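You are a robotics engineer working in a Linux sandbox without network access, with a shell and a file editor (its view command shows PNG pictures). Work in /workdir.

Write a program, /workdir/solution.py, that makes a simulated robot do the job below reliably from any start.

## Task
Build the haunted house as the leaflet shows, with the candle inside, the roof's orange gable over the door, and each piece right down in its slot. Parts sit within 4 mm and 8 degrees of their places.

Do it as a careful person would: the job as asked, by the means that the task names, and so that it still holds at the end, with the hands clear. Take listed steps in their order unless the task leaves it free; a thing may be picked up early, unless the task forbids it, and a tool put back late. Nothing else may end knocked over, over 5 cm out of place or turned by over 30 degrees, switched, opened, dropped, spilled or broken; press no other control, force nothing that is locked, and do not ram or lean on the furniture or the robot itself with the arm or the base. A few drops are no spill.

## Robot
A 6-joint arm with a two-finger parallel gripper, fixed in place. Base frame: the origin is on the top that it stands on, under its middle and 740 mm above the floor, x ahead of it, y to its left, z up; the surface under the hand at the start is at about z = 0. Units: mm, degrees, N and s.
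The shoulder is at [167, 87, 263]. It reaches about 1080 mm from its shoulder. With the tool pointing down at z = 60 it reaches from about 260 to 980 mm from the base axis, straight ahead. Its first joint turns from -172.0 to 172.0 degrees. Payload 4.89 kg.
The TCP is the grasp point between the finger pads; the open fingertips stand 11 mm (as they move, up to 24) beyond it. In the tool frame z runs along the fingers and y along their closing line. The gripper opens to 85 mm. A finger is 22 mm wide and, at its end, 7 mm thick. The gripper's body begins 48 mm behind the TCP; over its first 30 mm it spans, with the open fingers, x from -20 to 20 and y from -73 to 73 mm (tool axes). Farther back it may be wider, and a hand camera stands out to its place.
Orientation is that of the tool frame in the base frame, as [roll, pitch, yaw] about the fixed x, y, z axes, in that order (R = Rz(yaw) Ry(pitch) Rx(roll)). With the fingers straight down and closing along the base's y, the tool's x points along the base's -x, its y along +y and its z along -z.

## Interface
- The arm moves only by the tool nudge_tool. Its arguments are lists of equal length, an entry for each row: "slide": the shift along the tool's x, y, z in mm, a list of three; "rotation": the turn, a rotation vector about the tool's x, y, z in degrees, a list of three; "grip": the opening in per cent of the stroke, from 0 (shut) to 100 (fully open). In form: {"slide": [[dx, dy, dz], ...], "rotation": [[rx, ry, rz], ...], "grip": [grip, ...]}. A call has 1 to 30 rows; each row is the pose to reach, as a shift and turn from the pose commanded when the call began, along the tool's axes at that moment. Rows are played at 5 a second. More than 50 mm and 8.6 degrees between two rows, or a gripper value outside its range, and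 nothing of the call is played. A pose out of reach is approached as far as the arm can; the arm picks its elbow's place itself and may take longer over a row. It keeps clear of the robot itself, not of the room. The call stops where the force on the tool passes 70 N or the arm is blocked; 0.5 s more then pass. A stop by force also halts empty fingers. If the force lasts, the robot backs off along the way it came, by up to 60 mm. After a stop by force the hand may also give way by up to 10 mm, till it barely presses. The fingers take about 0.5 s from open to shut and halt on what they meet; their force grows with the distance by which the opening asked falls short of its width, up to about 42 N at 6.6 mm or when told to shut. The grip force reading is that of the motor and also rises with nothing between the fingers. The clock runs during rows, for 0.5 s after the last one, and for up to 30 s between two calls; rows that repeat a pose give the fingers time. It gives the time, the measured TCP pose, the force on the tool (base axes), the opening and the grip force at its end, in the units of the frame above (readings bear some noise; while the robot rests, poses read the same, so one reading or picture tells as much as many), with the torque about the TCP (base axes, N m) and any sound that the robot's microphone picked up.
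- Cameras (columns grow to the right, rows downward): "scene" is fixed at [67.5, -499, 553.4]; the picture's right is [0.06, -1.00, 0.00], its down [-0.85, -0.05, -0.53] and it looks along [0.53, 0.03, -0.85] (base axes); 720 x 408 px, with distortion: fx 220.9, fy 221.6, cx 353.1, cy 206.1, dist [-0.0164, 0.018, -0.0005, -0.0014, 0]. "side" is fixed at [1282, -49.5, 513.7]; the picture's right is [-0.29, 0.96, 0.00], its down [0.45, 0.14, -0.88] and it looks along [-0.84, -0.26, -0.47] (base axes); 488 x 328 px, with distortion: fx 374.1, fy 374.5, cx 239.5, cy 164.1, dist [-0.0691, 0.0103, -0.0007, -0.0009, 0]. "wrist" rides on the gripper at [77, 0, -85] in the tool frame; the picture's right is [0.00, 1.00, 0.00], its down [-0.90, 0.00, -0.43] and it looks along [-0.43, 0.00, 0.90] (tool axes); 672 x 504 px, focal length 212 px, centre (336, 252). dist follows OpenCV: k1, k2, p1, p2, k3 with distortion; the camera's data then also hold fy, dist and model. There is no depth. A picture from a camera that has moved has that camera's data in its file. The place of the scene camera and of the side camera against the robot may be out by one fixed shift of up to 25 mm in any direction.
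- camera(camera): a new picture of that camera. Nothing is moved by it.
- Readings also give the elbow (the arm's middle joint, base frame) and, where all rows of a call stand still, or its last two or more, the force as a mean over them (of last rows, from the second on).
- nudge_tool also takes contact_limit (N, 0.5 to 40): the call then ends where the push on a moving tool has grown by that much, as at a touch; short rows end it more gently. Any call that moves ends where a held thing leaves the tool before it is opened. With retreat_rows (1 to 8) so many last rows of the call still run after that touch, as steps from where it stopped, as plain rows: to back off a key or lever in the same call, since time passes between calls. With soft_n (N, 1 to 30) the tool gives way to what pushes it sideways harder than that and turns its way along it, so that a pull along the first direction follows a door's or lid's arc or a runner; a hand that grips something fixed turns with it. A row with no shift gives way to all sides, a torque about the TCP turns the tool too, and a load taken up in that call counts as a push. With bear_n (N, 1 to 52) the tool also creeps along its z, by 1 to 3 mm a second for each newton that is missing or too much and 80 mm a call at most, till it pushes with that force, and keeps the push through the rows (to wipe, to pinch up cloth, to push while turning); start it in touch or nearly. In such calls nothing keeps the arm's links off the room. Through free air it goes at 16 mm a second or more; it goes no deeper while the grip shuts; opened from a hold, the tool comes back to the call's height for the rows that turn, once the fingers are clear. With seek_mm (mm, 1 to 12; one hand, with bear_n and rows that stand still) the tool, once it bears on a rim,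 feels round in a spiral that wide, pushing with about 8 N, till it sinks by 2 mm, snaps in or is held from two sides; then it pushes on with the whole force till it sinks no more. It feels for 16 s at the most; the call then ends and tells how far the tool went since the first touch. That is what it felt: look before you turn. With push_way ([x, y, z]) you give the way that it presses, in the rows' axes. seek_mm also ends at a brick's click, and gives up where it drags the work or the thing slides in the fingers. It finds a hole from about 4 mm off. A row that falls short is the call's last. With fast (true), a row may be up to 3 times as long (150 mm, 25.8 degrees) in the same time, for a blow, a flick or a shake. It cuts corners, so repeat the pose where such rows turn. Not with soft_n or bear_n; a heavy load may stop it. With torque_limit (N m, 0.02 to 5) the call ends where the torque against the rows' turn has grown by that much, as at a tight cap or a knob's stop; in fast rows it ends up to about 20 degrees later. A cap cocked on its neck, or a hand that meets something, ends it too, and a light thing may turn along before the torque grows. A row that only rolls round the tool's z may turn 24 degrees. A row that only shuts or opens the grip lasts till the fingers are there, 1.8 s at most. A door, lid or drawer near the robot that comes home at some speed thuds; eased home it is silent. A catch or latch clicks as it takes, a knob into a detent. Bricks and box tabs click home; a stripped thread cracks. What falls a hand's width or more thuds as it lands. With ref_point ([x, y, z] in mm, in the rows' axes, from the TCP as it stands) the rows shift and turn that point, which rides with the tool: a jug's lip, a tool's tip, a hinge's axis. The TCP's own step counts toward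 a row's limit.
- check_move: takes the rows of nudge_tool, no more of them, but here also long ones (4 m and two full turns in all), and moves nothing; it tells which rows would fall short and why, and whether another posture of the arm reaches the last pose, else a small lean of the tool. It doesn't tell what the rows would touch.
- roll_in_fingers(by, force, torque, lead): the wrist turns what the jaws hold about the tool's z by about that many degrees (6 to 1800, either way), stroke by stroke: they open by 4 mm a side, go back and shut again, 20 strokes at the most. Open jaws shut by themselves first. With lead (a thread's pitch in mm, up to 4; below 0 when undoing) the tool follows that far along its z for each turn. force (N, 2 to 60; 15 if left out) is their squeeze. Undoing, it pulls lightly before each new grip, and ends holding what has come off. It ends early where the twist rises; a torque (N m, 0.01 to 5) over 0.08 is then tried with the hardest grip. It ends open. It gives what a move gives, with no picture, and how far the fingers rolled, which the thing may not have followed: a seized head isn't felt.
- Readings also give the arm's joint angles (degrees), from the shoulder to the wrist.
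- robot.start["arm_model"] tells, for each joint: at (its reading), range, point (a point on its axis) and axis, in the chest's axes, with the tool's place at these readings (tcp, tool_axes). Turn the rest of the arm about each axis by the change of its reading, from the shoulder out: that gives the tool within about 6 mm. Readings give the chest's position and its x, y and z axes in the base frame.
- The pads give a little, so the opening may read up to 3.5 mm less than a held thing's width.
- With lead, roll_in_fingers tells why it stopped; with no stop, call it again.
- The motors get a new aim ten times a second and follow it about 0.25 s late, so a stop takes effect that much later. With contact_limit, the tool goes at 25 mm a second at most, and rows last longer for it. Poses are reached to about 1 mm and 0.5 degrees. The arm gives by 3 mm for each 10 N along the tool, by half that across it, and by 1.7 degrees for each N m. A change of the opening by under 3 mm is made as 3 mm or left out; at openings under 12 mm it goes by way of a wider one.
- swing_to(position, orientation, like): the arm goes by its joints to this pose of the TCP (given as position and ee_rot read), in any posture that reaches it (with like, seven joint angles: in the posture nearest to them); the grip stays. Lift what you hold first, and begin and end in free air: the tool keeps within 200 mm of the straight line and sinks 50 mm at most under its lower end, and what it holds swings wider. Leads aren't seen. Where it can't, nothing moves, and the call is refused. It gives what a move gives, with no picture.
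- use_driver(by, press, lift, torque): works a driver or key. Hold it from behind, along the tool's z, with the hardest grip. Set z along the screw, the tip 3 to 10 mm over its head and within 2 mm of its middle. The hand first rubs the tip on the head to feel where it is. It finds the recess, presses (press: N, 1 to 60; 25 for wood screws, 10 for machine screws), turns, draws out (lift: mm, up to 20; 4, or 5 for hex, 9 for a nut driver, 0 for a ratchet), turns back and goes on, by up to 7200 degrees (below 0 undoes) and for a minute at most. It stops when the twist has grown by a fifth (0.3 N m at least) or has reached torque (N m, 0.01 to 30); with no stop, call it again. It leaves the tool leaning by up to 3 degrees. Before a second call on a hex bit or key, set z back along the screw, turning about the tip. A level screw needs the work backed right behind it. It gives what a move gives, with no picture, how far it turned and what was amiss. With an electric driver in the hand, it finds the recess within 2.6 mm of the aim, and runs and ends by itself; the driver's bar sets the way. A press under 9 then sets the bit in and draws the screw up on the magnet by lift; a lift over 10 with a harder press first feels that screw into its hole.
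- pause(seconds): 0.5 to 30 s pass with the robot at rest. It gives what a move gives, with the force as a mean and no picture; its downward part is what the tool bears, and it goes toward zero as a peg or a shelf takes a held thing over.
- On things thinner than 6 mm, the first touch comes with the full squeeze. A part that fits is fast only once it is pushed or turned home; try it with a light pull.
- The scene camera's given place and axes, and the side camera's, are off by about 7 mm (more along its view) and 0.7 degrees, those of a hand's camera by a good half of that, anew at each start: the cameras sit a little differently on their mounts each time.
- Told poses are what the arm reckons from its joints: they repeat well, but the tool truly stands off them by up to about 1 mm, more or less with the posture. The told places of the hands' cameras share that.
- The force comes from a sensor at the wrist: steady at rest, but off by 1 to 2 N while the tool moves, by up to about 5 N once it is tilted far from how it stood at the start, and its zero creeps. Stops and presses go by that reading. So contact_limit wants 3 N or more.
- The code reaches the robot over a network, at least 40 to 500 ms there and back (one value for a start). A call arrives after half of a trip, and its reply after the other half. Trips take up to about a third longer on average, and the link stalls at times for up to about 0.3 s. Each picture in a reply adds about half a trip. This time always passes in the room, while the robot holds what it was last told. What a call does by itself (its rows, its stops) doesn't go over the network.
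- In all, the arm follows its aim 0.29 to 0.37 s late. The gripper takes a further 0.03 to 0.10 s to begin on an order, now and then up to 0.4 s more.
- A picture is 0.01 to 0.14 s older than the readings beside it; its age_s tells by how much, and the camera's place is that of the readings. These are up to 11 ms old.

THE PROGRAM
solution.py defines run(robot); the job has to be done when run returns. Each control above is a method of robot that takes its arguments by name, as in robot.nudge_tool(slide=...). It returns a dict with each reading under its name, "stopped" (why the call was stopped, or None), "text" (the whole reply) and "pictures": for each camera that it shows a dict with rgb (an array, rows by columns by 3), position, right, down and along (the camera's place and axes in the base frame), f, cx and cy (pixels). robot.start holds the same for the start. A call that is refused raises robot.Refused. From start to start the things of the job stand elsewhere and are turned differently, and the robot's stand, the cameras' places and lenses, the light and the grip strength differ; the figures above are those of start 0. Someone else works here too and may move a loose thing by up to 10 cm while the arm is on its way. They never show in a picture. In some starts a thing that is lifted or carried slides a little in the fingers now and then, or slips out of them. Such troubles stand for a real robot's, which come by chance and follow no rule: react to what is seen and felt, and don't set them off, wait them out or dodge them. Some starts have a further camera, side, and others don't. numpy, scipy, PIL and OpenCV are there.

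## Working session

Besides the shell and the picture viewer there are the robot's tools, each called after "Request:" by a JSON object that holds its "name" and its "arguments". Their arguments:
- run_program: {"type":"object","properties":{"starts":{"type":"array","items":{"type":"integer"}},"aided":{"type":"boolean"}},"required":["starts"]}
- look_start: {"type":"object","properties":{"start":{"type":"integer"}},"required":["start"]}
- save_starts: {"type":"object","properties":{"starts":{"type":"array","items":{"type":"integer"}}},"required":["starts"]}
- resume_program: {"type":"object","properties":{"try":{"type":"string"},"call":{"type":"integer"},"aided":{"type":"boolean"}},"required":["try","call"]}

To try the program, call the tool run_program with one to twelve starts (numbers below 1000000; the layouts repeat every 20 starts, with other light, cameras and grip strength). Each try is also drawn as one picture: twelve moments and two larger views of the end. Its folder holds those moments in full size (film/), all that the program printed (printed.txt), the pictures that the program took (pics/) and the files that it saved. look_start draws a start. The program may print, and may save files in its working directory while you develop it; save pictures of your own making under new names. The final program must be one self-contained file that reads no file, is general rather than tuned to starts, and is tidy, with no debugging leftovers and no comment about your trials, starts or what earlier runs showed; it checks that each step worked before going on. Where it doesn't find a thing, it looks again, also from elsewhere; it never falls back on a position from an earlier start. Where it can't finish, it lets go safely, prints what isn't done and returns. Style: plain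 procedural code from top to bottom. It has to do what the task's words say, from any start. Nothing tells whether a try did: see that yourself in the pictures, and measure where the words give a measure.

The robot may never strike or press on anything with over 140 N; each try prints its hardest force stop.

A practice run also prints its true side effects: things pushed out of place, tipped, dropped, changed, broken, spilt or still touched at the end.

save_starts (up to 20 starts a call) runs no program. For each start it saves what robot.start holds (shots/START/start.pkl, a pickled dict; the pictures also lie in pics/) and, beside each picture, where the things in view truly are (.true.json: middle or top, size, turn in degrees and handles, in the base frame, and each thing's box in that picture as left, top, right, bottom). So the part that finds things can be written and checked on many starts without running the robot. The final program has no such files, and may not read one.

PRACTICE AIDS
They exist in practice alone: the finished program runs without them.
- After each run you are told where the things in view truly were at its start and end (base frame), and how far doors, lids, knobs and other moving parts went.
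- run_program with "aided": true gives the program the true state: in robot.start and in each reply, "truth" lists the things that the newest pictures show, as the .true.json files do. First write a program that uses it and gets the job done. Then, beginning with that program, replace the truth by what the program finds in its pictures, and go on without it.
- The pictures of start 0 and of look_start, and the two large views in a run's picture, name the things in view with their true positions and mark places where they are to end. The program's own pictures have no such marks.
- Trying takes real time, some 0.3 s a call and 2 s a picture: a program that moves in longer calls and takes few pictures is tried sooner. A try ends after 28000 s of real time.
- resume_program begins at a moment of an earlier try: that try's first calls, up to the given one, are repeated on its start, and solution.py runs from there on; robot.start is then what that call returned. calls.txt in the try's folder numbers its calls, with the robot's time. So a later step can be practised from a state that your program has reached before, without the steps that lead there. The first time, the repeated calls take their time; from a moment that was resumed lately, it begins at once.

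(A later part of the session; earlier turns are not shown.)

```bash
cd /workdir && cat src/c_vision.py
```

```text
# ---------------------------------------------------------------- pictures

SLIDING = np.array([30, 30, 0, 0, 0, 15])      # how far x, y, z and the turns about them may be out
ROCKING = np.array([30, 30, 10, 20, 20, 15])
NUDGED = np.array([3, 3, 0, 0, 0, 0])
PINCHED = np.array([10, 2, 10, 2, 15, 2])
DIRECTIONS = 8


def make_view(picture, mount, gripper):
    """A wrist picture with its camera's pose and its gradients."""
    told = camera_pose(picture)
    rgb = cv2.GaussianBlur(picture["rgb"].astype(np.float32), (0, 0), 0.6)
    across, down = (cv2.Sobel(rgb, -1, dx, 1 - dx, ksize=1) / 2 for dx in (1, 0))
    grain = np.percentile(np.sqrt((across ** 2 + down ** 2).sum(axis=2)), 25)
    return SimpleNamespace(told=told, pose=told @ mount, rgb=rgb, across=across, down=down, gripper=gripper,
                           weakest=max(3 * grain, 2.5), focal=picture["f"], maps=None,
                           centre=np.array([picture["cx"], picture["cy"]]), size=np.array(rgb.shape[1::-1]))


def project(view, points):
    local = moved(inv(view.pose), points)
    return view.centre + view.focal * local[..., :2] / np.maximum(local[..., 2:], 1)


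def in_picture(view, pixels, margin=4):
    return ((pixels > margin) & (pixels < view.size - 1 - margin)).all(axis=-1)


def sample(image, pixels):
    return cv2.remap(image, pixels.astype(np.float32), None, cv2.INTER_CUBIC, borderMode=cv2.BORDER_REPLICATE)


def facing(edges, eyes):
    """For each eye, the edges that it can see: the outline of a round part, else those of a face turned to it."""
    first, second = (eyes @ edges[:, i:i + 3].T - (edges[:, :3] * edges[:, i:i + 3]).sum(axis=1) for i in (6, 9))
    return np.where(edges[:, 12] > 0, first * second < 0, np.maximum(first, second) > 0.12 * norm(eyes, axis=1)[:, None])


def seen_edges(item, pose, view, others=()):
    """The item's visible edge points, their pixels, and the directions across the edges there."""
    eye = view.pose[:3, 3]
    edges = item.edges[facing(item.edges, moved(inv(pose), eye[None]))[0]]
    points = moved(pose, edges[:, :3])
    pixels = project(view, points)
    along = project(view, moved(pose, edges[:, :3] + edges[:, 3:6])) - pixels
    length = norm(along, axis=1)
    keep = in_picture(view, pixels) & (length > 0.15) & ~hidden([placed(item, pose), *others], points, eye)
    return edges[keep, :3], pixels[keep], along[keep][:, ::-1] * [1, -1] / length[keep, None]


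def edges_in_view(item, views, others):
    return sum(len(seen_edges(item, item.pose, view, [view.gripper, *others])[0]) for view in views)


def nearest_edges(view, pixels, normals, reach):
    """How many pixels along its normal each point is from an edge in the picture, and its strength."""
    steps = np.arange(-reach - 0.5, reach + 0.6, 0.5)
    line = pixels[:, None] + normals[:, None] * steps[:, None]
    across, down = sample(view.across, line), sample(view.down, line)
    u, v = normals[:, None, :1], normals[:, None, 1:]
    strength, aslant = norm(across * u + down * v, axis=2), norm(across * v - down * u, axis=2)
    before, here, after = strength[:, :-2], strength[:, 1:-1], strength[:, 2:]
    peaks = (here >= before) & (here > after) & (here > view.weakest) & (here > 1.3 * aslant[:, 1:-1])
    merit = peaks * np.sqrt(here) * np.exp(-(steps[1:-1] / reach) ** 2)
    best = np.arange(len(pixels)), merit.argmax(axis=1)
    bend = np.minimum(before[best] - 2 * here[best] + after[best], -1e-6)
    offsets = steps[1:-1][best[1]] + np.clip(0.25 * (before[best] - after[best]) / bend, -0.5, 0.5)
    return offsets, here[best] * peaks[best]


def edge_pairs(item, pose, view, others, reach):
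    """Model points matched with edges in the picture: points, edge pixels, normals and weights."""
    points, pixels, normals = seen_edges(item, pose, view, [view.gripper, *others])
    if len(points) == 0:
        return points, pixels, normals, np.zeros(0)
    offsets, strength = nearest_edges(view, pixels, normals, reach)
    return points, pixels + normals * offsets[:, None], normals, strength / (strength + view.weakest)


def misfit(view, pose, pairs):
    points, pixels, normals, weights = pairs
    return ((project(view, moved(pose, points)) - pixels) * normals).sum(axis=1) * weights


def agreement(item, pose, views, others):
    """The share of the item's visible edges that the pictures show just where they should be."""
    found = total = 0
    for view in views:
        points, pixels, normals, weights = edge_pairs(item, pose, view, others, 1.5)
        offsets = misfit(view, pose, (points, pixels, normals, 1))
        found += ((weights > 0) * np.exp(-(offsets / 0.9) ** 2)).sum()
        total += len(points)
    return found / max(total, 25)


def adjusted(pose, middle, change, axes=np.eye(4)):
    """The pose after a shift, and a turn about the thing's middle, along the given axes."""
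    frame = axes.copy()
    frame[:3, 3] = moved(pose, middle)
    return frame @ shift(*change[:3]) @ turn(*change[3:]) @ inv(frame) @ pose


def refine(item, pose, views, others, freedom, reaches=(3, 2, 1.5, 1.5), axes=np.eye(4)):
    """Pulls a pose onto the edges in the pictures; returns it with how well it agrees."""
    spread = np.diag(freedom)[:, freedom > 0]
    for reach in reaches:
        pairs = [edge_pairs(item, pose, view, others, reach) for view in views]

        def errors(change):
            trial = adjusted(pose, item.middle, spread @ change, axes)
            return np.concatenate([misfit(v, trial, p) for v, p in zip(views, pairs)] + [2 * change])

        change = least_squares(errors, np.zeros(spread.shape[1]), loss="soft_l1", f_scale=reach / 8, max_nfev=12).x
        pose = adjusted(pose, item.middle, spread @ change, axes)
    return pose, agreement(item, pose, views, others)


def calibrate(plinth, views):
    """Finds the plinth's pose together with how the camera truly sits on its mount."""
    start, found = plinth.pose, np.zeros(9)

    def apply(values):
        mount = shift(*values[:3]) @ turn(*values[3:6])
        for view in views:
            view.pose = view.told @ mount
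        plinth.pose = start @ shift(*values[6:8]) @ turn(z=values[8])
        return mount

    for reach in (12, 8, 5, 3, 2, 1.5, 1.5):
        pairs = [edge_pairs(plinth, plinth.pose, view, [], reach) for view in views]

        def errors(values):
            apply(values)
            return np.concatenate([misfit(v, plinth.pose, p) for v, p in zip(views, pairs)]
                                  + [values[:3] / 20, values[3:6] / 2])

        found = least_squares(errors, found, loss="soft_l1", f_scale=reach / 8).x
        mount = apply(found)
    return mount, agreement(plinth, plinth.pose, views, [])


def likeness(rgb, colour):
    """How much each pixel looks like this paint, from 0 to 1, in brighter or dimmer light."""
    def tones(values):
        red, green, blue = np.moveaxis(np.log(np.maximum(values, 0) + 5), -1, 0)
        return red - blue, green - (red + blue) / 2, (red + green + blue) / 3

    (warm, green, light), (own_warm, own_green, own_light) = tones(rgb), tones(np.array(colour, np.float32))
    return np.exp(-((warm - own_warm) / (0.2 + 0.25 * abs(own_warm))) ** 2
                  - ((green - own_green) / (0.08 + 0.25 * abs(own_green))) ** 2 - ((light - own_light) / 0.8) ** 2)


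def edge_maps(view):
    """For each of a few directions, how clearly an edge runs across it at or next to each pixel."""
    if view.maps is None:
        view.maps = np.zeros((DIRECTIONS, *view.rgb.shape[:2]), np.float32)
        for i in range(DIRECTIONS):
            u, v = float(np.cos(np.pi * i / DIRECTIONS)), float(np.sin(np.pi * i / DIRECTIONS))
            excess = np.maximum(norm(view.across * u + view.down * v, axis=2)
                                - norm(view.across * v - view.down * u, axis=2) - view.weakest / 3, 0)
            view.maps[i] = cv2.dilate(excess / (excess + 1.5 * view.weakest), np.ones((2, 2)))
    return view.maps


def direction_layers(u, v):
    return np.round(np.arctan2(v, u) * (DIRECTIONS / np.pi)).astype(int) % DIRECTIONS


def nearest_pixels(view, x, y, z):
    """The rows and columns for points given in the camera's frame."""
    scale = np.float32(view.focal) / np.maximum(z, 1)
    return [np.clip(along * scale + np.float32(view.centre[i] + 0.5), 0, view.size[i] - 1).astype(int)
            for i, along in ((1, y), (0, x))]


def painted_share(item, pose, views, others):
    """How well the colour inside the item's outline suits it."""
    values = []
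    for view in views:
        points = moved(pose, item.inner)
        pixels = project(view, points)
        free = in_picture(view, pixels) & ~hidden([view.gripper, *others], points, view.pose[:3, 3])
        values += list(likeness(sample(view.rgb, pixels[None])[0], item.colour)[free])
    return np.mean(values) if values else 0.0


def clues_for(item, view, others):
    """Maps of a picture: how far the view is open, and the paint and edges that known things do not explain."""
    columns, rows = np.meshgrid(*(np.arange(1, size, 3) for size in view.size))
    rays = np.column_stack([(np.dstack([columns, rows]).reshape(-1, 2) - view.centre) / view.focal, np.ones(rows.size)])
    eye, ways = view.pose[:3, 3], rays @ view.pose[:3, :3].T
    to_table = eye[2] / np.maximum(-ways[:, 2], 0.2)
    ends = eye + ways * to_table[:, None]
    lookalikes = [other for other in others if other.name == "leaflet"
                  or other.colour and likeness(np.array(other.colour), item.colour) > 0.15]
    depth, taken = (cv2.resize(values.reshape(rows.shape).astype(np.float32), view.size, interpolation=cv2.INTER_NEAREST)
                    for values in (to_table * open_share([view.gripper, *others], ends, eye), hidden(lookalikes, ends, eye)))
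    depth[[0, -1]] = depth[:, [0, -1]] = 0
    paint = likeness(view.rgb, item.colour) * (1 - 0.8 * cv2.dilate(taken, np.ones((3, 3))))
    known = np.zeros_like(edge_maps(view))
    for other in others:
        _, pixels, normals = seen_edges(other, other.pose, view, [rest for rest in others if rest is not other])
        for (pixel, (u, v)), veer in product(zip(pixels, normals), (-1, 0, 1)):
            stroke = np.round(pixel + [[3 * v, -3 * u], [-3 * v, 3 * u]]).astype(int)
            cv2.line(known[(direction_layers(u, v) + veer) % DIRECTIONS], *stroke, 1, 3)
    return SimpleNamespace(view=view, depth=depth, sharp=edge_maps(view) * (1 - 0.5 * known), edges=None,
                           colour=cv2.blur(paint, (2, 2)) - 0.6 * cv2.blur(paint, (121, 121)) - 0.15)


def outstanding(layers, blur):
    """Blurred edge maps, less what is usual in their neighbourhood."""
    kernel = np.ones((2 * blur + 1, 2 * blur + 1))
    layers = [cv2.blur(cv2.dilate(layer, kernel) + layer, kernel.shape) / 2 for layer in layers]
    return np.array([layer - 0.8 * cv2.blur(layer, (19, 19)) - 0.04 for layer in layers])


def rough_scores(item, poses, clues):
    """A quick score by edges and colour for the item at each of many poses."""
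    edges = item.edges[np.linspace(0, len(item.edges) - 1, 110).astype(int)].astype(np.float32)
    points = np.insert(np.vstack([edges[:, :3], item.inner[:24]]), 3, 1, axis=1).astype(np.float32).T
    count, scores = len(edges), np.zeros(len(poses))
    for batch, clue in product(np.array_split(np.arange(len(poses)), len(poses) // 500 + 1), clues):
        local = (inv(clue.view.pose) @ poses[batch])[:, :3].astype(np.float32)
        x, y, z = (local[:, i] @ points for i in range(3))
        dx, dy, dz = (local[:, i, :3] @ edges[:, 3:6].T for i in range(3))
        eyes = -np.einsum("nij,ni->nj", local[:, :, :3], local[:, :, 3])
        turned_to = facing(edges, eyes)
        rows, columns = nearest_pixels(clue.view, x, y, z)
        visible = z < clue.depth[rows, columns] + 4
        layers = direction_layers(dy * z[:, :count] - dz * y[:, :count], dz * x[:, :count] - dx * z[:, :count])
        outline = clue.edges[layers, rows[:, :count], columns[:, :count]] * (visible[:, :count] & turned_to)
        colour = clue.colour[rows[:, count:], columns[:, count:]] * visible[:, count:]
        shown = 0.25 + 0.75 * abs(eyes[:, 1]) / norm(eyes, axis=1) if item.flat else 1
        scores[batch] += shown * (outline.sum(axis=1) / (turned_to.sum(axis=1) + 1) + 0.4 * colour.mean(axis=1))
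    return scores / len(clues)


def floor_heights(items, points):
    """The height of the level surface under each point: the table's, the board's or the plinth's."""
    heights = np.zeros(len(points))
    for item in items:
        if top := {"board": BOARD_TOP, "plinth": PLINTH_TOP}.get(item.name):
            heights = np.maximum(heights, top * (distance_to(item, points * [1, 1, 0] + [0, 0, top - 1]) < 0))
    return heights


def first_guesses(item, centre, reach, clues, others, tumbled, random):
    """Poses on spots that have the item's colour: at rest on a level floor or, if it has tumbled, anyhow."""
    spots = random.uniform([-reach, -reach, 0], [reach, reach, 200 if tumbled else 60], (1000000, 3)) + [*centre[:2], 0]
    weights, seen = np.exp(-spots[:, 2] / 60), False
    for clue in clues:
        local = moved(inv(clue.view.pose), spots).T
        pixels = tuple(nearest_pixels(clue.view, *local))
        visible = local[2] < clue.depth[pixels]
        promise = np.maximum(clue.colour + 0.15, 0) * cv2.blur(clue.sharp.max(axis=0), (11, 11))
        weights, seen = weights * np.where(visible, promise[pixels] + 0.01, 0.03) ** 1.5, seen | visible
    spots = random.choice(spots, 240000 if tumbled else 50000, p=weights * seen / (weights * seen).sum())
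    poses = random.choice(item.rests, len(spots))
    poses[:, :3] = Rotation.from_euler("z", random.uniform(0, 7, (len(spots), 1))).as_matrix() @ poses[:, :3]
    poses[:, 2, 3] += floor_heights(others, spots)
    anyhow = random.random(len(spots)) < 0.7 * tumbled
    poses[anyhow, :3, :3] = Rotation.from_quat(random.normal(size=(anyhow.sum(), 4))).as_matrix()
    offsets = spots - np.einsum("nij,nj->ni", poses[:, :3, :3], random.choice(item.inner, len(spots)))
    poses[:, :2, 3], poses[anyhow, 2, 3] = offsets[:, :2], offsets[anyhow, 2]
    return poses, anyhow


def search(item, centre, reach, views, others, tumbled=True):
    """Lets many guesses climb toward a good match; returns the best poses with their fits, best first."""
    random = np.random.default_rng(0)
    clues = [clues_for(item, view, others) for view in views]
    poses, anyhow = first_guesses(item, centre, reach, clues, others, tumbled, random)
    radius = norm(item.corners - item.middle, axis=1).max()
    for count, stride, blur in ((5000, 7, 3), (2000, 4, 2), (600, 2, 1), (120, 1, 0), (16, 0.7, 0)):
        for clue in clues:
            clue.edges = outstanding(clue.sharp, blur)
        scores = rough_scores(item, poses, clues)
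        order = np.argsort(-scores)
        cells = np.round(np.hstack([poses[order, :3, 3], poses[order, :3, 2] * radius, anyhow[order, None] * 99]) / 12)
        best = order[np.sort(np.unique(cells, axis=0, return_index=True)[1])[:count]]
        poses, scores, anyhow = poses[best], scores[best], anyhow[best]
        for _ in range(25):
            steps = random.normal(size=(len(poses), 6)) * stride * random.uniform(0.2, 1, (len(poses), 1))
            steps[~anyhow, 2:5] = 0
            trials = poses.copy()
            trials[:, :3, :3] = Rotation.from_rotvec(1.5 * steps[:, 3:] / radius).as_matrix() @ poses[:, :3, :3]
            trials[:, :3, 3] += steps[:, :3] + (poses - trials)[:, :3, :3] @ item.middle
            trial_scores = rough_scores(item, trials, clues)
            poses[trial_scores > scores] = trials[trial_scores > scores]
            scores = np.maximum(scores, trial_scores)
    results = [refine(item, pose, views, others, SLIDING if item.name == "plinth" else ROCKING) for pose in poses]
    scores = rough_scores(item, np.array([pose for pose, _ in results]), clues) * [fit ** 2 for _, fit in results]
    return [(results[i][1], results[i][0]) for i in np.argsort(-scores) if clearance(placed(item, results[i][0]), others, 5) > -7]
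```

```bash
cd /workdir && cat src/d_motion.py src/e_find.py
```

```text
# ---------------------------------------------------------------- moving

class Setback(Exception):
    """A step did not work; it may be tried again after a new look."""


def tool_pose(reply):
    pose = shift(*reply["position"])
    pose[:3, :3] = Rotation.from_euler("xyz", reply["ee_rot"], degrees=True).as_matrix()
    return pose


def camera_pose(picture):
    pose = shift(*picture["position"])
    axes = np.column_stack([picture[key] for key in ("right", "down", "along")])
    pose[:3, :3] = Rotation.from_matrix(axes).as_matrix()
    return pose


def measure_arm(start):
    """The lengths of the arm's links."""
    model = start["arm_model"]
    points, axes = np.array(model["point"]), np.array(model["axis"])
    planar = points - np.outer(points @ axes[1], axes[1])
    wrist = points[5] + (points[6] - points[5]) @ axes[5] * axes[5]
    return SimpleNamespace(shoulder=points[0] + start["chest position"], offset=(wrist - points[0]) @ axes[1],
                           upper=norm(planar[3] - planar[1]), fore=norm(planar[4] - planar[3]),
                           link=norm(wrist - points[5]), hand=norm(wrist - model["tcp"]))


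def posture(cell, pose):
    """With the tool at this pose: the first and last joint's angles, the arm's stretch and its wrist joints."""
    arm = cell.arm
    wrist = pose[:3, 3] - arm.hand * pose[:3, 2]
    x, y, _ = wrist - arm.shoulder
    first = np.arctan2(y, x) - np.arcsin(min(1, arm.offset / np.hypot(x, y)))
    across = np.array([-np.sin(first), np.cos(first), 0])
    last = np.arctan2(across @ pose[:3, 0], across @ pose[:3, 1])
    knuckle = wrist - arm.link * (pose[:3, 1] * np.sin(last) - pose[:3, 0] * np.cos(last))
    joints = np.array([wrist, knuckle, knuckle - arm.offset * across])
    return SimpleNamespace(first=np.degrees(first), last=np.degrees(last), across=across, joints=joints,
                           stretch=norm(joints[2] - arm.shoulder) / (arm.upper + arm.fore))


def within_range(cell, pose):
    """A quick test of whether the arm can have the tool at this pose."""
    if slant(pose) < 108:
        return False
    joints = posture(cell, pose)
    return abs(joints.last) < 165 and 0.148 < joints.stretch < 0.99


def arm_room(cell, pose):
    """The gap round the wrist joints and the forearm."""
    arm, joints = cell.arm, posture(cell, pose)
    way = joints.joints[2] - arm.shoulder
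    bend = np.arccos(np.clip((arm.upper ** 2 + way @ way - arm.fore ** 2) / (2 * arm.upper * norm(way)), -1, 1))
    elbow = arm.shoulder + moved(turn(*-np.degrees(bend) * joints.across), way) * arm.upper / norm(way)
    chain = [*joints.joints, elbow]
    points = np.vstack([np.linspace(start, end, 8) for start, end in zip(chain, chain[1:])])
    return min(points[:, 2].min(), *(distance_to(item, points).min() for item in surroundings(cell)), 1000) - 62


def unwound(cell, pose):
    """A pose as position, lean and yaw, the yaw counted on so that the last joint stays in its range."""
    axis = np.cross([0, 0, -1], pose[:3, 2])
    lean = axis / max(norm(axis), 1e-9) * (180 - slant(pose))
    yaw = heading(turn(*-lean) @ pose)
    joints = posture(cell, pose)
    return np.array([*pose[:3, 3], *lean, yaw + 360 * round((180 + joints.first - joints.last - yaw) / 360)])


def path(cell, stops, step=45.0, swing=8.0, start=None):
    """Poses that lead through the stops in short steps."""
    poses, here = [], unwound(cell, cell.tool if start is None else start)
    for stop in stops:
        way = unwound(cell, stop) - here
        count = int(max(1, np.ceil(norm(way[:3]) / step), np.ceil((norm(way[3:6]) + abs(way[6])) / swing)))
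        for point in here + np.outer(np.arange(1, count + 1) / count, way):
            poses.append(shift(*point[:3]) @ turn(*point[3:6]) @ turn(z=point[6]) @ FLIP)
        here = here + way
    return poses


def as_rows(cell, poses):
    steps = [inv(cell.tool) @ pose for pose in poses]
    return dict(slide=[step[:3, 3].tolist() for step in steps],
                rotation=[rotation_vector(step).tolist() for step in steps],
                grip=[cell.opening / 85 * 100] * len(steps))


def reachable(cell, stops):
    """Asks the robot whether the arm can go through these poses."""
    poses = next(rows for size in (1, 2, 4) if len(rows := path(cell, stops, 120 * size, 35 * size)) <= 30)
    try:
        return "would fall short" not in cell.robot.check_move(**as_rows(cell, poses))
    except cell.robot.Refused:
        return False


def play(cell, poses, touch=None):
    """Moves through the poses; with `touch` only until the tool pushes that hard. Tells if it got there."""
    options = {} if touch is None else {"contact_limit": touch}
    for first in range(0, len(poses), 30):
        rows = poses[first:first + 30]
        reply = cell.robot.nudge_tool(**as_rows(cell, rows), **options)
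        cell.measured, cell.width = tool_pose(reply), reply["gripper_width"]
        cell.reply = reply  #dev
        miss = inv(rows[-1]) @ cell.measured
        # The arm rests a little off its aim, so the aim is only drawn part of the way to the reading.
        share = 0.4 if norm(miss[:3, 3]) < 1.2 and not reply["stopped"] else 1.0
        cell.tool = rows[-1] @ shift(*share * miss[:3, 3]) @ turn(*share * rotation_vector(miss))
        if reply["stopped"] and touch is None: log("   stopped", brief(reply), reply["stopped"])  #dev
        if "heard" in reply["text"]: log("   SOUND", [l for l in reply["text"].split("\n") if "heard" in l])  #dev
        if cell.held is not None and cell.width < 2:
            piece, cell.held = cell.held, None
            piece.pose, piece.lost_at, piece.on = None, moved(cell.measured @ cell.hold, piece.middle), None
            raise Setback(f"the {piece.name} slipped out of the fingers")
        if reply["stopped"] or norm(miss[:3, 3]) > 5:
            return False
    return True


def go(cell, stops, step=45.0):
    poses = path(cell, stops, step)
    if not play(cell, poses + poses[-1:]):
        raise Setback("the arm was stopped on its way")


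def set_fingers(cell, opening):
    cell.opening = min(opening, 85)
    play(cell, [cell.tool])


def at_height(pose, height):
    return shift(z=height - pose[2, 3]) @ pose


def surroundings(cell, *left_out):
    return [item for item in cell.things
            if item.pose is not None and all(item is not other for other in (*left_out, cell.held))]


def room(cell, pose, opening, enough=30.0):
    """The gap that the arm, with what it holds, would have at this pose."""
    movers = [placed(hand(round(opening)), pose)]
    if cell.held is not None:
        movers.append(placed(cell.held, pose @ cell.hold))
    return min(arm_room(cell, pose) + 10, *(clearance(mover, surroundings(cell), enough) for mover in movers))


def route(cell, goal, opening):
    """The lowest way up, across and down to the goal that clears everything; None if there is none."""
    lowest = max(cell.tool[2, 3], goal[2, 3])
    for height in np.arange(lowest, max(lowest, 340) + 1, 15):
        stops = [at_height(cell.tool, height), at_height(goal, height), goal]
        across = path(cell, stops[1:2], 35, 15, stops[0])
        if all(room(cell, pose, opening, 22) >= 22 for pose in stops[:1] + across[::-1]):
            return stops if reachable(cell, stops) else None
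    return None


def travel(cell, goal, opening=None):
    """Goes to the goal, by way of the middle of the table if the direct way is barred."""
    opening = cell.width if opening is None else min(opening, 85)
    stops = route(cell, goal, max(opening, cell.width))
    if stops is None:
        detour = route(cell, cell.rest, cell.width)
        if detour is not None:
            go(cell, detour)
            stops = route(cell, goal, max(opening, cell.width))
    if stops is None:
        raise Setback("there is no clear way for the arm")
    if cell.held is None and abs(opening - cell.opening) > 1:
        go(cell, stops[:1])
        cell.opening = opening
    go(cell, stops)


# ---------------------------------------------------------------- finding things

def take_view(cell):
    picture = cell.robot.camera(camera="wrist")
    cell.truth = picture.get("truth", [])  #dev
    logview(cell, picture)  #dev
    picture = picture["pictures"]["wrist"]
    gripper = placed(jaws(round(cell.width)), camera_pose(picture) @ inv(cell.camera))
    return make_view(picture, cell.mount, gripper)


def viewpoint(cell, target, azimuth, slope, distance):
    """The tool pose from which the camera looks down at the target, past the fingers."""
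    aim = shift(*target) @ turn(z=azimuth) @ turn(y=slope) @ shift(z=distance)
    return aim @ FLIP @ turn(y=18) @ shift(*-cell.camera[:3, 3])


def look_from(cell, candidates, count):
    """Takes pictures from the first few candidates that are free, within reach and well apart."""
    views, used = [], []
    for azimuth, pose in candidates:
        if len(views) == count:
            break
        if any(abs((azimuth - other + 180) % 360 - 180) < 55 for other in used):
            continue
        if not within_range(cell, pose) or room(cell, pose, 85) < 30:
            continue
        if not reachable(cell, [at_height(pose, max(pose[2, 3], cell.tool[2, 3])), pose]):
            continue
        travel(cell, pose, 85)
        views.append(take_view(cell))
        used.append(azimuth)
    if not views:
        raise Setback("there is no place to look from")
    return views


def look_over(cell, target, count=2, distance=330):
    """Pictures of a stretch of the table."""
    front = heading(cell.plinth.pose) - 90
    return look_from(cell, [(front + side, viewpoint(cell, target, front + side, 25, distance + extra))
                            for extra in (0, 70) for side in (0, 75, -75, 135, -135, 180)], count)


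def look_at(cell, item, pose, count=2):
    """Close pictures of a thing, from the sides that show most of it."""
    target, rated = moved(pose, item.middle), []
    blank = SimpleNamespace(focal=1.0, centre=np.full(2, 100.0), size=np.full(2, 200))
    for side, slope, distance in product(range(0, 360, 30), (40, 22), (235, 310)):
        azimuth = heading(cell.board.pose) + side
        tool = viewpoint(cell, target, azimuth, slope, distance)
        blank.pose, blank.focal = tool @ cell.camera, 40.0
        seen = len(seen_edges(item, pose, blank, surroundings(cell, item))[0])
        facing = abs((blank.pose[:3, 3] - target) @ pose[:3, 1]) / distance
        effort = abs(unwound(cell, tool)[6] - unwound(cell, cell.tool)[6])
        rated.append((seen * (0.5 + facing) / distance / (1 + effort / 400), azimuth, tool))
    rated.sort(key=lambda entry: -entry[0])
    return look_from(cell, [entry[1:] for entry in rated], count)


def find_plinth(cell):
    """Finds the plinth from above, and on it measures how the camera sits on the hand."""
    plinth = cell.plinth
    go(cell, [at_height(cell.tool, max(cell.tool[2, 3], 340))])
    for x, y in ((540, -130), (520, 200), (420, -400), (720, -100), (350, 400)):
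        pose = shift(x, y, 340) @ turn(z=180) @ FLIP @ turn(y=10)
        if not reachable(cell, [pose]):
            continue
        travel(cell, pose, 85)
        views = [take_view(cell)]
        found = search(plinth, (x, y), 560, views, [], tumbled=False)
        log("plinth search", [round(float(f), 2) for f, _ in found[:3]])  #dev
        if not found or found[0][0] < 0.3:
            continue
        plinth.pose = cell.board.pose = cell.leaflet.pose = found[0][1]
        follow(cell)
        cell.rest = plinth.pose @ shift(0, -30, 300) @ turn(z=-90) @ FLIP
        for aside, side, slope, distance in ((40, 90, 30, 310), (60, 0, 5, 230), (0, 0, 42, 290), (-60, 0, 15, 250),
                                             (-30, -90, 32, 330)):
            target, azimuth = moved(plinth.pose, np.array([aside, 0, PLINTH_TOP])), heading(plinth.pose) - 90 + side
            views += look_from(cell, [(azimuth, viewpoint(cell, target, azimuth + veer, slope, distance + extra))
                                      for extra in (0, 50) for veer in (0, -25, 25, -50, 50)], 1)
        cell.mount, fit = calibrate(plinth, views)
        log("calib", len(views), cell.mount[:3, 3].round(1), rotation_vector(cell.mount).round(2), round(fit, 2), versus(cell, plinth))  #dev
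        if fit > 0.6:
            return views
        for item in cell.things:
            item.pose = None
        cell.mount = np.eye(4)
    raise Setback("the plinth was not found")


def find_board(cell, views):
    """Measures the board by its rim and its holders; the plinth stands in its middle."""
    board = cell.board
    board.pose = cell.plinth.pose
    for target in ((-290, -60, 20), (250, 40, 20)):
        views = views + look_over(cell, moved(board.pose, np.array(target)))
    board.pose, fit = refine(board, board.pose, views, surroundings(cell, board), SLIDING, (10, 6, 3, 2, 1.5))
    log("board", round(fit, 2), show(inv(cell.plinth.pose) @ board.pose))  #dev
    if fit < 0.4:
        raise Setback("the board was not found")
    cell.leaflet.pose = board.pose
    follow(cell)
    return views


def follow(cell):
    """Pieces that sit in a holder or a seat go where its bearer has been seen to go."""
    for piece in cell.pieces:
        if piece.on is not None and piece.on[0].pose is not None:
            piece.pose = piece.on[0].pose @ piece.on[1]


def update(cell, item, views):
    """Measures a bearer anew where the pictures show enough of it; tells whether they do."""
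    others = surroundings(cell, item) + ([placed(cell.held, cell.measured @ cell.hold)] if cell.held else [])
    if edges_in_view(item, views, others) < 80:
        return True
    pose, fit = max((refine(item, item.pose, views, others, SLIDING, reaches)
                     for reaches in ((2, 1.5, 1.5), (9, 5, 3, 2, 1.5))), key=lambda result: result[1])
    log("   update", item.name, round(fit, 2), show(inv(item.pose) @ pose), versus(cell, placed(item, pose)))  #dev
    if fit > 0.5:
        item.pose = pose
        follow(cell)
    return fit > 0.5


def gable_to_front(cell, pose):
    """Looks at an end of the roof; returns its pose, turned round if need be so that its front is orange."""
    target = moved(pose, np.array([0, 0, 58.0]))
    ways = [heading(pose) + end + veer for veer in (0, 25, -25, 45, -45) for end in (-90, 90)]
    ways.sort(key=lambda way: abs((way - heading(cell.board.pose) + 270) % 360 - 180) > 100)
    view, = look_from(cell, [(way, viewpoint(cell, target, way, slope, 270)) for slope in (45, 33) for way in ways], 1)
    side = np.sign((view.pose[:3, 3] - target) @ pose[:3, 1])
    points = moved(pose, np.array([[x, 58 * side, z] for x in (-6, 0, 6) for z in (56, 61)]))
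    red, green, blue = np.median(sample(view.rgb, project(view, points)[None])[0], axis=0) + 5
    log("   gable", side, red, green, blue)  #dev
    orange = red > 1.45 * green and red > 2 * blue
    return pose if orange == (side < 0) else pose @ turn(z=180)


def slots_for(cell, piece):
    """A piece's seat and its holders, each as a bearer and a pose on it, in every way round that fits."""
    slots = [(piece.base, piece.seat)] + [(cell.board, holder) for holder in piece.holders]
    return [(bearer, slot @ twin) for bearer, slot in slots if bearer.pose is not None for twin in piece.alike]


def slot_at(cell, piece, pose):
    """The seat or holder that a piece at this pose is right down in, if any."""
    for bearer, slot in slots_for(cell, piece):
        distance, angle = apart(piece, pose, bearer.pose @ slot)
        if distance < 3.2 and (slant(pose) if piece.name == "candle" else angle) < 6.5:
            return bearer, slot
    return None


def confirm(cell, piece, pose):
    """Looks closely at where a piece should be; keeps its pose and returns True if it is there."""
    piece.pose = pose
    views = look_at(cell, piece, pose)
    if piece.base.pose is not None and distance_to(piece.base, pose[None, :3, 3])[0] < 30:
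        update(cell, piece.base, views)
    others = surroundings(cell, piece)
    pose, fit = refine(piece, piece.pose, views, others, ROCKING)
    if fit < (0.45 if piece.on else 0.55):
        for _, other_pose in search(piece, moved(pose, piece.middle), 110, views, others)[:1]:
            pose, fit = max((pose, fit + 0.01), refine(piece, other_pose, views, others, ROCKING), key=lambda pair: pair[1])
    paint, slot = painted_share(piece, pose, views, others), slot_at(cell, piece, pose)
    log("  confirm", piece.name, "fit %.2f paint %.2f" % (fit, paint), slot[0].name if slot else "loose", show(inv(piece.pose) @ pose), versus(cell, placed(piece, pose)))  #dev
    if fit < 0.36 or (slot is None and (fit < 0.42 or paint < 0.15)):
        piece.pose, piece.on, piece.lost_at = None, None, moved(pose, piece.middle)
        return False
    if apart(piece, pose, piece.pose)[0] > 30:
        piece.on = None
        return confirm(cell, piece, pose)
    if piece.name == "roof":
        pose = gable_to_front(cell, pose)
        slot = slot_at(cell, piece, pose)
    piece.pose, piece.on = pose, slot
    if slot is not None:
        piece.pose = slot[0].pose @ slot[1]
        if slot[0] is cell.board:
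            piece.pose = refine(piece, piece.pose, views, others, NUDGED)[0]
    return True


def find(cell, piece):
    """Makes sure where a piece is: where it was, else near there, else anywhere on the table."""
    if piece.pose is not None and confirm(cell, piece, piece.pose):
        return
    places = [moved(cell.board.pose, np.array([x, y, 0.0]))
              for x, y in ((-290, 60), (270, 60), (0, -110), (-290, -140), (0, 120), (200, -140), (-500, 40))]
    if piece.lost_at is not None:
        places.sort(key=lambda place: norm(place - piece.lost_at))
        places.insert(0, piece.lost_at * [1, 1, 0])
    for place in places:
        views = look_over(cell, place, 3)
        found = search(piece, place, 260, views, surroundings(cell))
        for bearer, slot in slots_for(cell, piece):
            if clearance(placed(piece, bearer.pose @ slot), surroundings(cell, cell.board, cell.plinth, bearer), 3) > -2:
                pose, fit = refine(piece, bearer.pose @ slot, views, surroundings(cell), NUDGED)
                if fit > max(found[0][0] if found else 0, 0.45) and painted_share(piece, pose, views, surroundings(cell)) > 0.3:
                    found.insert(0, (fit, pose))
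        log("  search", piece.name, cell.count, place.round(), [round(float(f), 2) for f, _ in found[:4]])  #dev
        if found and found[0][0] > 0.3 and confirm(cell, piece, found[0][1]):
            return
    raise Setback(f"the {piece.name} was not found")


def survey(cell, views):
    """A first guess at the loose pieces, so that the hand keeps clear of them."""
    for piece in cell.pieces:
        if piece.on is None:
            found = search(piece, cell.board.pose[:2, 3], 560, views[-6:], surroundings(cell), tumbled=False)
            log("survey", piece.name, [round(float(f), 2) for f, _ in found[:4]], versus(cell, placed(piece, found[0][1])) if found else "")  #dev
            if found and found[0][0] > 0.3:
                piece.pose = found[0][1]


def inspect(cell):
    """Looks over the house; pieces that are not seen where they were seated count as not done."""
    views = look_over(cell, moved(cell.plinth.pose, np.array([0, 0, 70.0])), 3)
    if not update(cell, cell.plinth, views):
        for fit, pose in search(cell.plinth, cell.plinth.pose[:2, 3], 260, views, [], tumbled=False)[:1]:
            cell.plinth.pose = pose if fit > 0.4 else cell.plinth.pose
            follow(cell)
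    for piece in cell.pieces:
        others = surroundings(cell, piece)
        if piece.done and edges_in_view(piece, views, others) > 0.45 * len(piece.edges):
            pose, fit = refine(piece, piece.pose, views, others, NUDGED)
            piece.done = fit > 0.36 and slot_at(cell, piece, pose) is not None
            log("  inspect", piece.name, "%.2f" % fit, "share %.2f" % (edges_in_view(piece, views, others) / len(piece.edges)), piece.done, versus(cell, piece))  #dev
```

```bash
cd /workdir && cat src/f_build.py; cat src/z_dev.py; cat build.py
```

```text
# ---------------------------------------------------------------- planning a move

SPREAD = 13         # how much wider than a piece the fingers open
STANDOFF = 75       # how far along its axis the hand comes in and draws back


def free_spot(cell, piece):
    """The place on the table in front of the board that is farthest from other things."""
    spots = [cell.board.pose @ shift(x, -230) for x in (-20, -120, -220, 60)]
    return max(spots, key=lambda spot: min(150, *(distance_to(item, spot[None, :3, 3] + [0, 0, 20])[0]
                                                  for item in surroundings(cell, piece, cell.board, cell.plinth))))


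def places_for(cell, piece):
    """Where a piece can be set down: in its seat, in an empty holder, or on the table."""
    others, places = surroundings(cell, piece, cell.board), []
    for bearer, slot in slots_for(cell, piece):
        pose = bearer.pose @ slot
        if bearer is piece.base:
            places.append(SimpleNamespace(on=(bearer, slot), pose=pose, cost=20 * piece.flat * len(places)))
        elif all(clearance(placed(piece, shift(z=z) @ pose), others, 4) >= 4 for z in (0, 40)):
            places.append(SimpleNamespace(on=(bearer, slot), pose=pose, cost=150))
    spot = free_spot(cell, piece)
    return places + [SimpleNamespace(on=None, pose=spot @ turn(z=z) @ rest, cost=220) for z in range(0, 360, 45)
                     for rest in piece.rests if piece.name != "chimney" or slant(rest) > 1]


def awkwardness(cell, pose, grip):
    """A cost for leaning the hand, for a sloping jaw line and for winding the wrist."""
    tool = pose @ grip.pose
    if not within_range(cell, tool):
        return np.inf
    lean = 180 - slant(tool)
    return grip.cost / 2 + lean + lean ** 2 / 80 + 60 * abs(tool[2, 1]) + 0.15 * abs(posture(cell, tool).last)


def way_out(cell, piece, tool):
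    """The direction that frees a piece: straight up or, from under something, back along the hand."""
    up, back, others = np.array([0, 0, 1.0]), -tool[:3, 2], surroundings(cell, piece)
    if piece.on is not None:
        return up
    least = min(clearance(piece, others, 3), 0) - 1.5
    for way in (up, back, back * [1, 1, 0.25] / norm(back * [1, 1, 0.25])):
        if all(clearance(placed(piece, shift(*way * length) @ piece.pose), others, 3) > least for length in (10, 25, 45, 70)):
            return way
    return None


def grip_room(cell, piece, pose, grip):
    """The least gap round the hand as it comes in, shuts on a piece at this pose, and lifts it."""
    tool, others = shift(z=grip.sink) @ pose @ grip.pose, surroundings(cell, piece)
    shut, wide = hand(round(grip.width)), hand(round(min(grip.width + SPREAD, 85)))
    way = way_out(cell, piece, tool) if pose is piece.pose else np.array([0, 0, 1.0])
    if way is None or (grip.sink and pose is piece.pose and abs(pose[2, 1]) < 0.7):
        return 0.0
    least = arm_room(cell, tool) / 2
    hands = [placed(shut, shift(*way * rise) @ tool) for rise in (0, 20, 50)]
    hands += [placed(wide, shift(z=rise) @ tool @ shift(z=-back))
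              for back, rise in ((0, 0), (10, 0), (25, 0), (45, 0), (STANDOFF, 0), (STANDOFF, 40))]
    for body in hands:
        if least > 0:
            least = min(least, clearance(body, others, 8))
    for back in (0, 15, 35):
        if least > 0:
            body = placed(wide, shift(z=500) @ grip.pose @ shift(z=-back))
            least = min(least, clearance(body, [placed(piece, shift(z=500))], 8) + 2)
    return least


def hindrance(cell, piece, pose, grip):
    """A cost for a tight fit round the hand; infinite if it has no room or the arm cannot get there."""
    gap, tool = grip_room(cell, piece, pose, grip), pose @ grip.pose
    back = tool @ shift(z=-STANDOFF)
    if gap < 1.2 or not reachable(cell, [at_height(back, max(250, back[2, 3])), back, shift(z=-4) @ tool,
                                         shift(z=60) @ tool]):
        return np.inf
    return 15 * max(5.5 - gap, 0) ** 2


def cheapest_moves(costs, places, goals):
    """The cheapest chain of (place, grip, next place) from the last place to one of the first `goals`."""
    value = np.array([0 if i < goals else np.inf for i in range(len(places))])
    extra = np.array([place.cost for place in places])
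    for _ in range(4):
        onward = costs + (value + extra)[:, None]
        value = np.minimum(value, (costs + onward.min(axis=0)).min(axis=1))
    onward, here, moves = costs + (value + extra)[:, None], len(places) - 1, []
    while here >= goals and np.isfinite(value[here]):
        grip = (costs[here] + onward.min(axis=0)).argmin()
        moves.append((here, grip, onward[:, grip].argmin()))
        here = moves[-1][2]
    return moves


def next_move(cell, piece):
    """The grip to take, and where to set the piece down, on the best way to its seat."""
    places = places_for(cell, piece) + [SimpleNamespace(on=piece.on, pose=piece.pose, cost=1000)]
    costs = np.array([[awkwardness(cell, place.pose, grip) for grip in piece.grips] for place in places])
    np.add.at(costs[-1], piece.failed, 80)
    tested = set()
    while moves := cheapest_moves(costs, places, len(piece.alike)):
        untested = [(place, grip) for start, grip, end in moves for place in (start, end) if (place, grip) not in tested]
        if not untested:
            log("  plan", piece.name, "tested", len(tested), [(int(a), int(g), int(b), "seat" if b < len(piece.alike) else "holder" if places[b].on else "table", "w%d" % piece.grips[g].width, "lean %.0f %.0f" % tuple(180 - slant(places[i].pose @ piece.grips[g].pose) for i in (a, b)), "room %.1f %.1f" % tuple(grip_room(cell, piece, places[i].pose, piece.grips[g]) for i in (a, b))) for a, g, b in moves])  #dev
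            return moves[0][1], places[moves[0][2]]
        place, grip = untested[0]
        tested.add((place, grip))
        costs[place, grip] += hindrance(cell, piece, places[place].pose, piece.grips[grip])
    raise Setback(f"no grip reaches the {piece.name}")


# ---------------------------------------------------------------- handling the pieces

def held_edges(cell, view):
    """Points on the held piece's edges just where this picture shows them, in the tool's frame."""
    pose = view.gripper.pose @ cell.hold
    points, pixels, normals = seen_edges(cell.held, pose, view, [view.gripper])
    offsets, strength = nearest_edges(view, pixels, normals, 5)
    local = moved(inv(view.pose) @ pose, points)
    local[:, :2] += normals * offsets[:, None] * local[:, 2:] / view.focal
    return moved(inv(view.gripper.pose) @ view.pose, local)[strength > 0], normals[strength > 0]


def slide_in_fingers(view, points, normals):
    """The shift and turn between the pads that bring these edges onto the picture; downward is likeliest."""
    tool = view.gripper.pose
    shifts = np.array([[x, 0.0, z] for x in range(-30, 31) for z in range(-10, 41)])
    fall = np.maximum(-shifts @ tool[2, :3], 0)
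    doubt = 0.003 * fall + 0.015 * norm(shifts + np.outer(fall, tool[2, :3]), axis=1)
    # A flat piece held by its faces shows few edges across its rim, so these count as much as all others.
    crosswise = abs(normals[:, 1]) > 0.7
    weights = 0.5 / np.where(crosswise, crosswise.sum(), (~crosswise).sum())
    layers = direction_layers(*normals.T)
    results = []
    for angle in range(-30, 31, 2):
        local = moved(inv(view.pose) @ tool, moved(turn(y=angle), points) + shifts[:, None])
        scores = edge_maps(view)[(layers, *nearest_pixels(view, *local.transpose(2, 0, 1)))] @ weights
        scores = scores - doubt - 0.008 * abs(angle)
        results.append((scores.max(), shift(*shifts[scores.argmax()]) @ turn(y=angle)))
    return max(results, key=lambda result: result[0])[1]


def measure_hold(cell, view):
    """Corrects where the held piece is taken to be in the hand."""
    tool, piece = view.gripper.pose, cell.held
    if cell.landmarks is not None and len(cell.landmarks[0]) > 5:
        slide = slide_in_fingers(view, *cell.landmarks)
        log("  slide", show(slide))  #dev
        if apart(piece, cell.hold, slide @ cell.hold)[0] > 2.2:
            cell.hold = slide @ cell.hold
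    if not piece.flat or cell.width > 2 * THICK:
        pose, fit = max((refine(piece, tool @ turn(y=angle) @ cell.hold, [view], [], PINCHED, (6, 4, 2, 1.5), tool)
                         for angle in (0, -6, 6)), key=lambda result: result[1])
        log("  hold %.2f" % fit, show(inv(tool) @ pose @ inv(cell.hold)))  #dev
        if fit > 0.45:
            cell.hold = inv(tool) @ pose
    cell.landmarks = held_edges(cell, view)


def pick_up(cell, piece, grip):
    tool = piece.pose @ grip.pose
    way = way_out(cell, piece, tool)
    travel(cell, tool @ shift(z=-STANDOFF), grip.width + SPREAD)
    if piece.on is None:
        pose, fit = refine(piece, piece.pose, [take_view(cell)], surroundings(cell, piece), NUDGED)
        log("  hover", piece.name, round(fit, 2), show(inv(piece.pose) @ pose))  #dev
        if fit < 0.3 or apart(piece, pose, piece.pose)[0] > 3:
            raise Setback(f"the {piece.name} is no longer where it was")
    if not play(cell, path(cell, [tool], 5), touch=6) and norm((inv(tool) @ cell.measured)[:3, 3]) > 2:
        log("  met", brief(cell.reply), "off", show(inv(tool) @ cell.measured))  #dev
        raise Setback(f"the fingers met something near the {piece.name}")
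    set_fingers(cell, 0)
    log("  shut", brief(cell.reply), "off", show(inv(tool) @ cell.measured))  #dev
    if abs(cell.width - grip.width) > 2.5:
        raise Setback(f"the fingers did not get the {piece.name}")
    miss = inv(cell.measured) @ tool
    cell.held, cell.hold = piece, shift(miss[0, 3], 0, miss[2, 3]) @ turn(y=rotation_vector(miss)[1]) @ inv(grip.pose)
    cell.landmarks, piece.on = None, None
    measure_hold(cell, take_view(cell))
    log("  gripped", inhand(cell))  #dev
    fake_slide(cell, piece)  #dev
    go(cell, [shift(*way * (16 if way[2] == 1 else 70)) @ cell.tool], 5)


def lower(cell, tool, push):
    """Goes down by feel to a little below this pose; returns how far above it the tool has stayed."""
    play(cell, path(cell, [shift(z=-5 - push / 3) @ tool], 3), touch=push)
    log("  gap %.1f" % (cell.measured[2, 3] - tool[2, 3]), show(inv(tool) @ cell.measured), brief(cell.reply))  #dev
    return cell.measured[2, 3] - tool[2, 3]


def find_slot(cell, pose):
    """Tries the held piece at this pose and at points all round it, till it sinks home."""
    rings = [(0, 0)] + [(radius, angle + 45 * odd) for radius in (1.8, 3.4) for odd in (0, 1) for angle in range(0, 360, 90)]
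    for radius, angle in rings:
        tool = shift(*moved(turn(z=heading(pose) + angle), np.array([radius, 0, 0]))) @ pose @ inv(cell.hold)
        go(cell, [at_height(tool, cell.tool[2, 3])], 10)
        if lower(cell, tool, 5) < 1.5 or lower(cell, tool, 14) < 4:
            return True
        go(cell, [shift(z=6) @ cell.tool], 10)
    return False


def let_go(cell, piece, on):
    piece.pose, piece.on, cell.held = cell.measured @ cell.hold, on, None
    follow(cell)
    set_fingers(cell, cell.width + SPREAD)
    go(cell, [cell.tool @ shift(z=-STANDOFF)], 15)


def put_down(cell, piece, place):
    """Carries the held piece to a place, lowers it by feel, and lets go once it is right down."""
    rise = next(z for z in range(25, 400, 5)
                if clearance(placed(piece, shift(z=z) @ place.pose), surroundings(cell), 12) >= 12) + 15
    inject(cell, piece, shift(z=rise) @ place.pose @ inv(cell.hold))  #dev
    travel(cell, shift(z=rise) @ place.pose @ inv(cell.hold))
    for _ in range(2):
        view = take_view(cell)
        log("  over seat", inhand(cell))  #dev
        measure_hold(cell, view)
        log("  measured", inhand(cell))  #dev
        if place.on is not None:
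            if not update(cell, place.on[0], [view]) and place.on[0] is not cell.board:
                raise Setback(f"the {place.on[0].name} is not where it was")
            place.pose = place.on[0].pose @ place.on[1]
        go(cell, [shift(z=rise - 20) @ place.pose @ inv(cell.hold)], 10)
        if find_slot(cell, place.pose) if place.on else lower(cell, place.pose @ inv(cell.hold), 4) < 8:
            return let_go(cell, piece, place.on)
        go(cell, [shift(z=rise) @ place.pose @ inv(cell.hold)], 10)
    raise Setback(f"the {piece.name} would not go down into its place")


def set_aside(cell, piece):
    """Sets the held piece down on the table, in a steady stance if the grip allows one."""
    grip = SimpleNamespace(width=cell.width, pose=inv(cell.hold), cost=0, sink=4)
    places = [place for place in places_for(cell, piece) if place.on is None or place.on[0] is cell.board]
    places.sort(key=lambda place: place.cost + awkwardness(cell, place.pose, grip))
    for place in places:
        if within_range(cell, place.pose @ grip.pose) and hindrance(cell, piece, place.pose, grip) < np.inf:
            try:
                return put_down(cell, piece, place)
            except Setback:
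                if cell.held is None:
                    raise
                break
    pose = free_spot(cell, piece) @ grounded(piece, turn(z=-heading(cell.board.pose)) @ cell.tool @ cell.hold)
    travel(cell, shift(z=40) @ pose @ inv(cell.hold))
    lower(cell, pose @ inv(cell.hold), 4)
    let_go(cell, piece, None)


def recover(cell):
    """After a setback: sets down what is still held, opens the fingers and draws the hand back."""
    if cell.held is not None:
        return set_aside(cell, cell.held)
    set_fingers(cell, max(cell.width + SPREAD, cell.opening))
    if room(cell, cell.tool, cell.width) < 15:
        play(cell, path(cell, [cell.tool @ shift(z=-STANDOFF)], 15))


def work_on(cell, piece):
    """Finds a piece; unless it is seen in its seat, moves it there or a stage nearer."""
    find(cell, piece)
    piece.done = piece.on is not None and piece.on[0] is piece.base
    if not piece.done:
        grip, place = next_move(cell, piece)
        piece.failed.append(grip)
        pick_up(cell, piece, piece.grips[grip])
        put_down(cell, piece, place)


def build(cell):
    """Works through the leaflet. The house is looked over after every setback and at the end."""
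    inspected, troubled = False, False
    while not (inspected and all(piece.done for piece in cell.pieces)):
        piece = next((piece for piece in cell.pieces if not piece.done), None)
        try:
            if troubled:
                recover(cell)
            if troubled or piece is None:
                inspect(cell)
                inspected, troubled = True, False
            else:
                log(piece.name.upper())  #dev
                inspected = False
                piece.tries += 1
                if piece.tries > 16:
                    raise Setback(f"the {piece.name} does not stay in its seat")
                work_on(cell, piece)
        except Setback as setback:
            print(f"Setback: {setback}.")
            log("SETBACK", setback)  #dev
            troubled, cell.patience = True, cell.patience - 1
            skip(cell, piece, setback)  #dev
            if cell.patience < 0:
                raise


def withdraw(cell):
    """Ends with the hand empty and clear of the work."""
    try:
        recover(cell)
        travel(cell, cell.rest)
    except Setback:
        if cell.held is not None:
            play(cell, path(cell, [at_height(cell.tool, 0)], 5), touch=4)
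            cell.held = None
        set_fingers(cell, cell.width + SPREAD)
        play(cell, path(cell, [cell.tool @ shift(z=-STANDOFF)], 10), touch=10)


def run(robot):
    plinth = make_plinth()
    tool = tool_pose(robot.start)
    cell = SimpleNamespace(robot=robot, arm=measure_arm(robot.start), tool=tool, measured=tool, rest=tool, patience=24,
                           opening=85, width=85, held=None, hold=None, landmarks=None, mount=np.eye(4),
                           camera=inv(tool) @ camera_pose(robot.start["pictures"]["wrist"]),
                           plinth=plinth, board=make_board(), leaflet=make_leaflet(), pieces=make_pieces(plinth))
    cell.things = [cell.board, cell.leaflet, plinth, *cell.pieces]
    for piece in cell.pieces:
        piece.on = (cell.board, piece.holders[0]) if piece.flat else None
        piece.done, piece.tries, piece.failed, piece.lost_at = False, 0, [], None
    try:
        survey(cell, find_board(cell, find_plinth(cell)))
        build(cell)
    except Setback as setback:
        print(f"Stopping, because {setback}.")
    withdraw(cell)
    take_view(cell); final(cell)  #dev
    left = [piece.name for piece in cell.pieces if not piece.done]
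    print(f"Not done: {', '.join(left)}." if left else "The house is built.")


def log(*a):
    with open('log.txt', 'a') as f: f.write(' '.join(str(x) for x in a) + '\n')
def brief(r): return 'F=%s w=%.1f g=%.0f%s' % (r['wrist_force'], r['gripper_width'], r['grip_force'], ' STOP' if r['stopped'] else '')
def show(T): return '(%.1f %.1f %.1f | %.1f %.1f %.1f)' % (*T[:3, 3], *rotation_vector(T))
NAMES = {'plinth': 'house plinth', 'board': 'house board', 'candle': 'flameless candle', 'roof': 'house roof', 'bat': 'wooden bat', 'trunk': 'tree trunk', 'crown': 'tree crown', 'ghost': 'wooden ghost',
         'left wall': 'side wall', 'right wall': 'side wall', 'left fence': 'picket fence', 'right fence': 'picket fence'}
def centre_of(item, pose): return moved(pose, np.array([0, 0, 26.0]) if item.name == 'candle' else item.middle)
def true_of(cell, item, pose):
    T = [t for t in cell.truth if t['name'] == NAMES.get(item.name, item.name)]
    return min(T, key=lambda t: norm(np.array(t['centre']) - centre_of(item, pose))) if T else None
def versus(cell, item):
    t = true_of(cell, item, item.pose)
    if t is None: return 'no truth'
    return 'err %s yaw %.1f tilt %.0f/%s' % ((centre_of(item, item.pose) - t['centre']).round(1), (heading(item.pose) - t['yaw'] + 180) % 360 - 180, slant(item.pose), t['tilt'])
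def inhand(cell):
    p = cell.measured @ cell.hold; t = true_of(cell, cell.held, p)
    if t is None: return 'no truth'
    d = cell.measured[:3, :3].T @ (np.array(t['centre']) - centre_of(cell.held, p))
    return '%s d=%s tilt %.0f/%s w=%.1f' % ('SLID' if norm(d) > 2 or abs(t['tilt'] - slant(p)) > 2.5 else 'ok', d.round(1), slant(p), t['tilt'], cell.width)
SLIDES = []
def fake_slide(cell, piece):
    if piece.name not in SLIDES: return
    SLIDES.remove(piece.name); held, cell.held = cell.held, None; d = np.random.default_rng().uniform(4, 11)
    set_fingers(cell, cell.width + 13); go(cell, [shift(z=d) @ cell.tool], 5); set_fingers(cell, 0); cell.held = held; log('  FAKE slide %.1f' % d)
def logview(cell, reply):
    import json
    cell.count = getattr(cell, 'count', 0) + 1
    with open('views.jsonl', 'a') as f:
        f.write(json.dumps(dict(n=cell.count, width=cell.width, mount=cell.mount.tolist(), tool=cell.measured.tolist(), held=cell.held.name if cell.held else None, hold=cell.hold.tolist() if cell.held else None,
                                poses={i.name: i.pose.tolist() for i in cell.things if i.pose is not None}, truth=cell.truth)) + '\n')
def skip(cell, piece, setback):
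    if 'practice' in str(setback): cell.patience += 1; log('DROPPED', piece.name, 'from K', moved(inv(cell.plinth.pose), piece.lost_at).round())
    elif piece is not None and ('not found' in str(setback) or 'no grip' in str(setback) or piece.tries > 7):
        log('SKIP', piece.name); cell.pieces.remove(piece); cell.patience += 2
        for p in list(cell.pieces):
            if p.base is piece or (piece.name.endswith('wall') and p.name in ('roof', 'bat', 'chimney', 'right wall', 'left wall')[:3 + 2 * (piece.name[0] in 'dw')]) or (piece.name, p.name) == ('trunk', 'crown'): cell.pieces.remove(p)
DROPS = []; ONLYLOOK = False
def inject(cell, piece, goal):
    if piece.name not in DROPS: return
    DROPS.remove(piece.name); DROPS.append('-')
    stops = route(cell, goal, cell.width)
    if stops is None: return
    poses = path(cell, stops[:2]); k = np.random.default_rng().integers(1, len(poses) + 1)
    play(cell, poses[:k])
    cell.held = None; piece.pose, piece.lost_at, piece.on = None, moved(cell.measured @ cell.hold, piece.middle), None
    set_fingers(cell, cell.width + 13)
    raise Setback(f'the {piece.name} slipped out of the fingers (practice)')
def final(cell):
    for p in cell.pieces: log('FINAL', p.name, versus(cell, p) if p.pose is not None else None)
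import sys,glob,re
dev='dev' in sys.argv
s=''.join(open(f).read() for f in sorted(glob.glob('/workdir/src/[a-y]_*.py')))
if dev: s+=open('/workdir/src/z_dev.py').read()+'ALL=[p.name for p in make_pieces(None)]\n'+''.join(a+'\n' for a in sys.argv[2:])
else: s=''.join(l for l in s.splitlines(True) if '#dev' not in l)
open('/workdir/solution.py','w').write(s);compile(s,'solution','exec');print(len(s.splitlines()),'lines')
```

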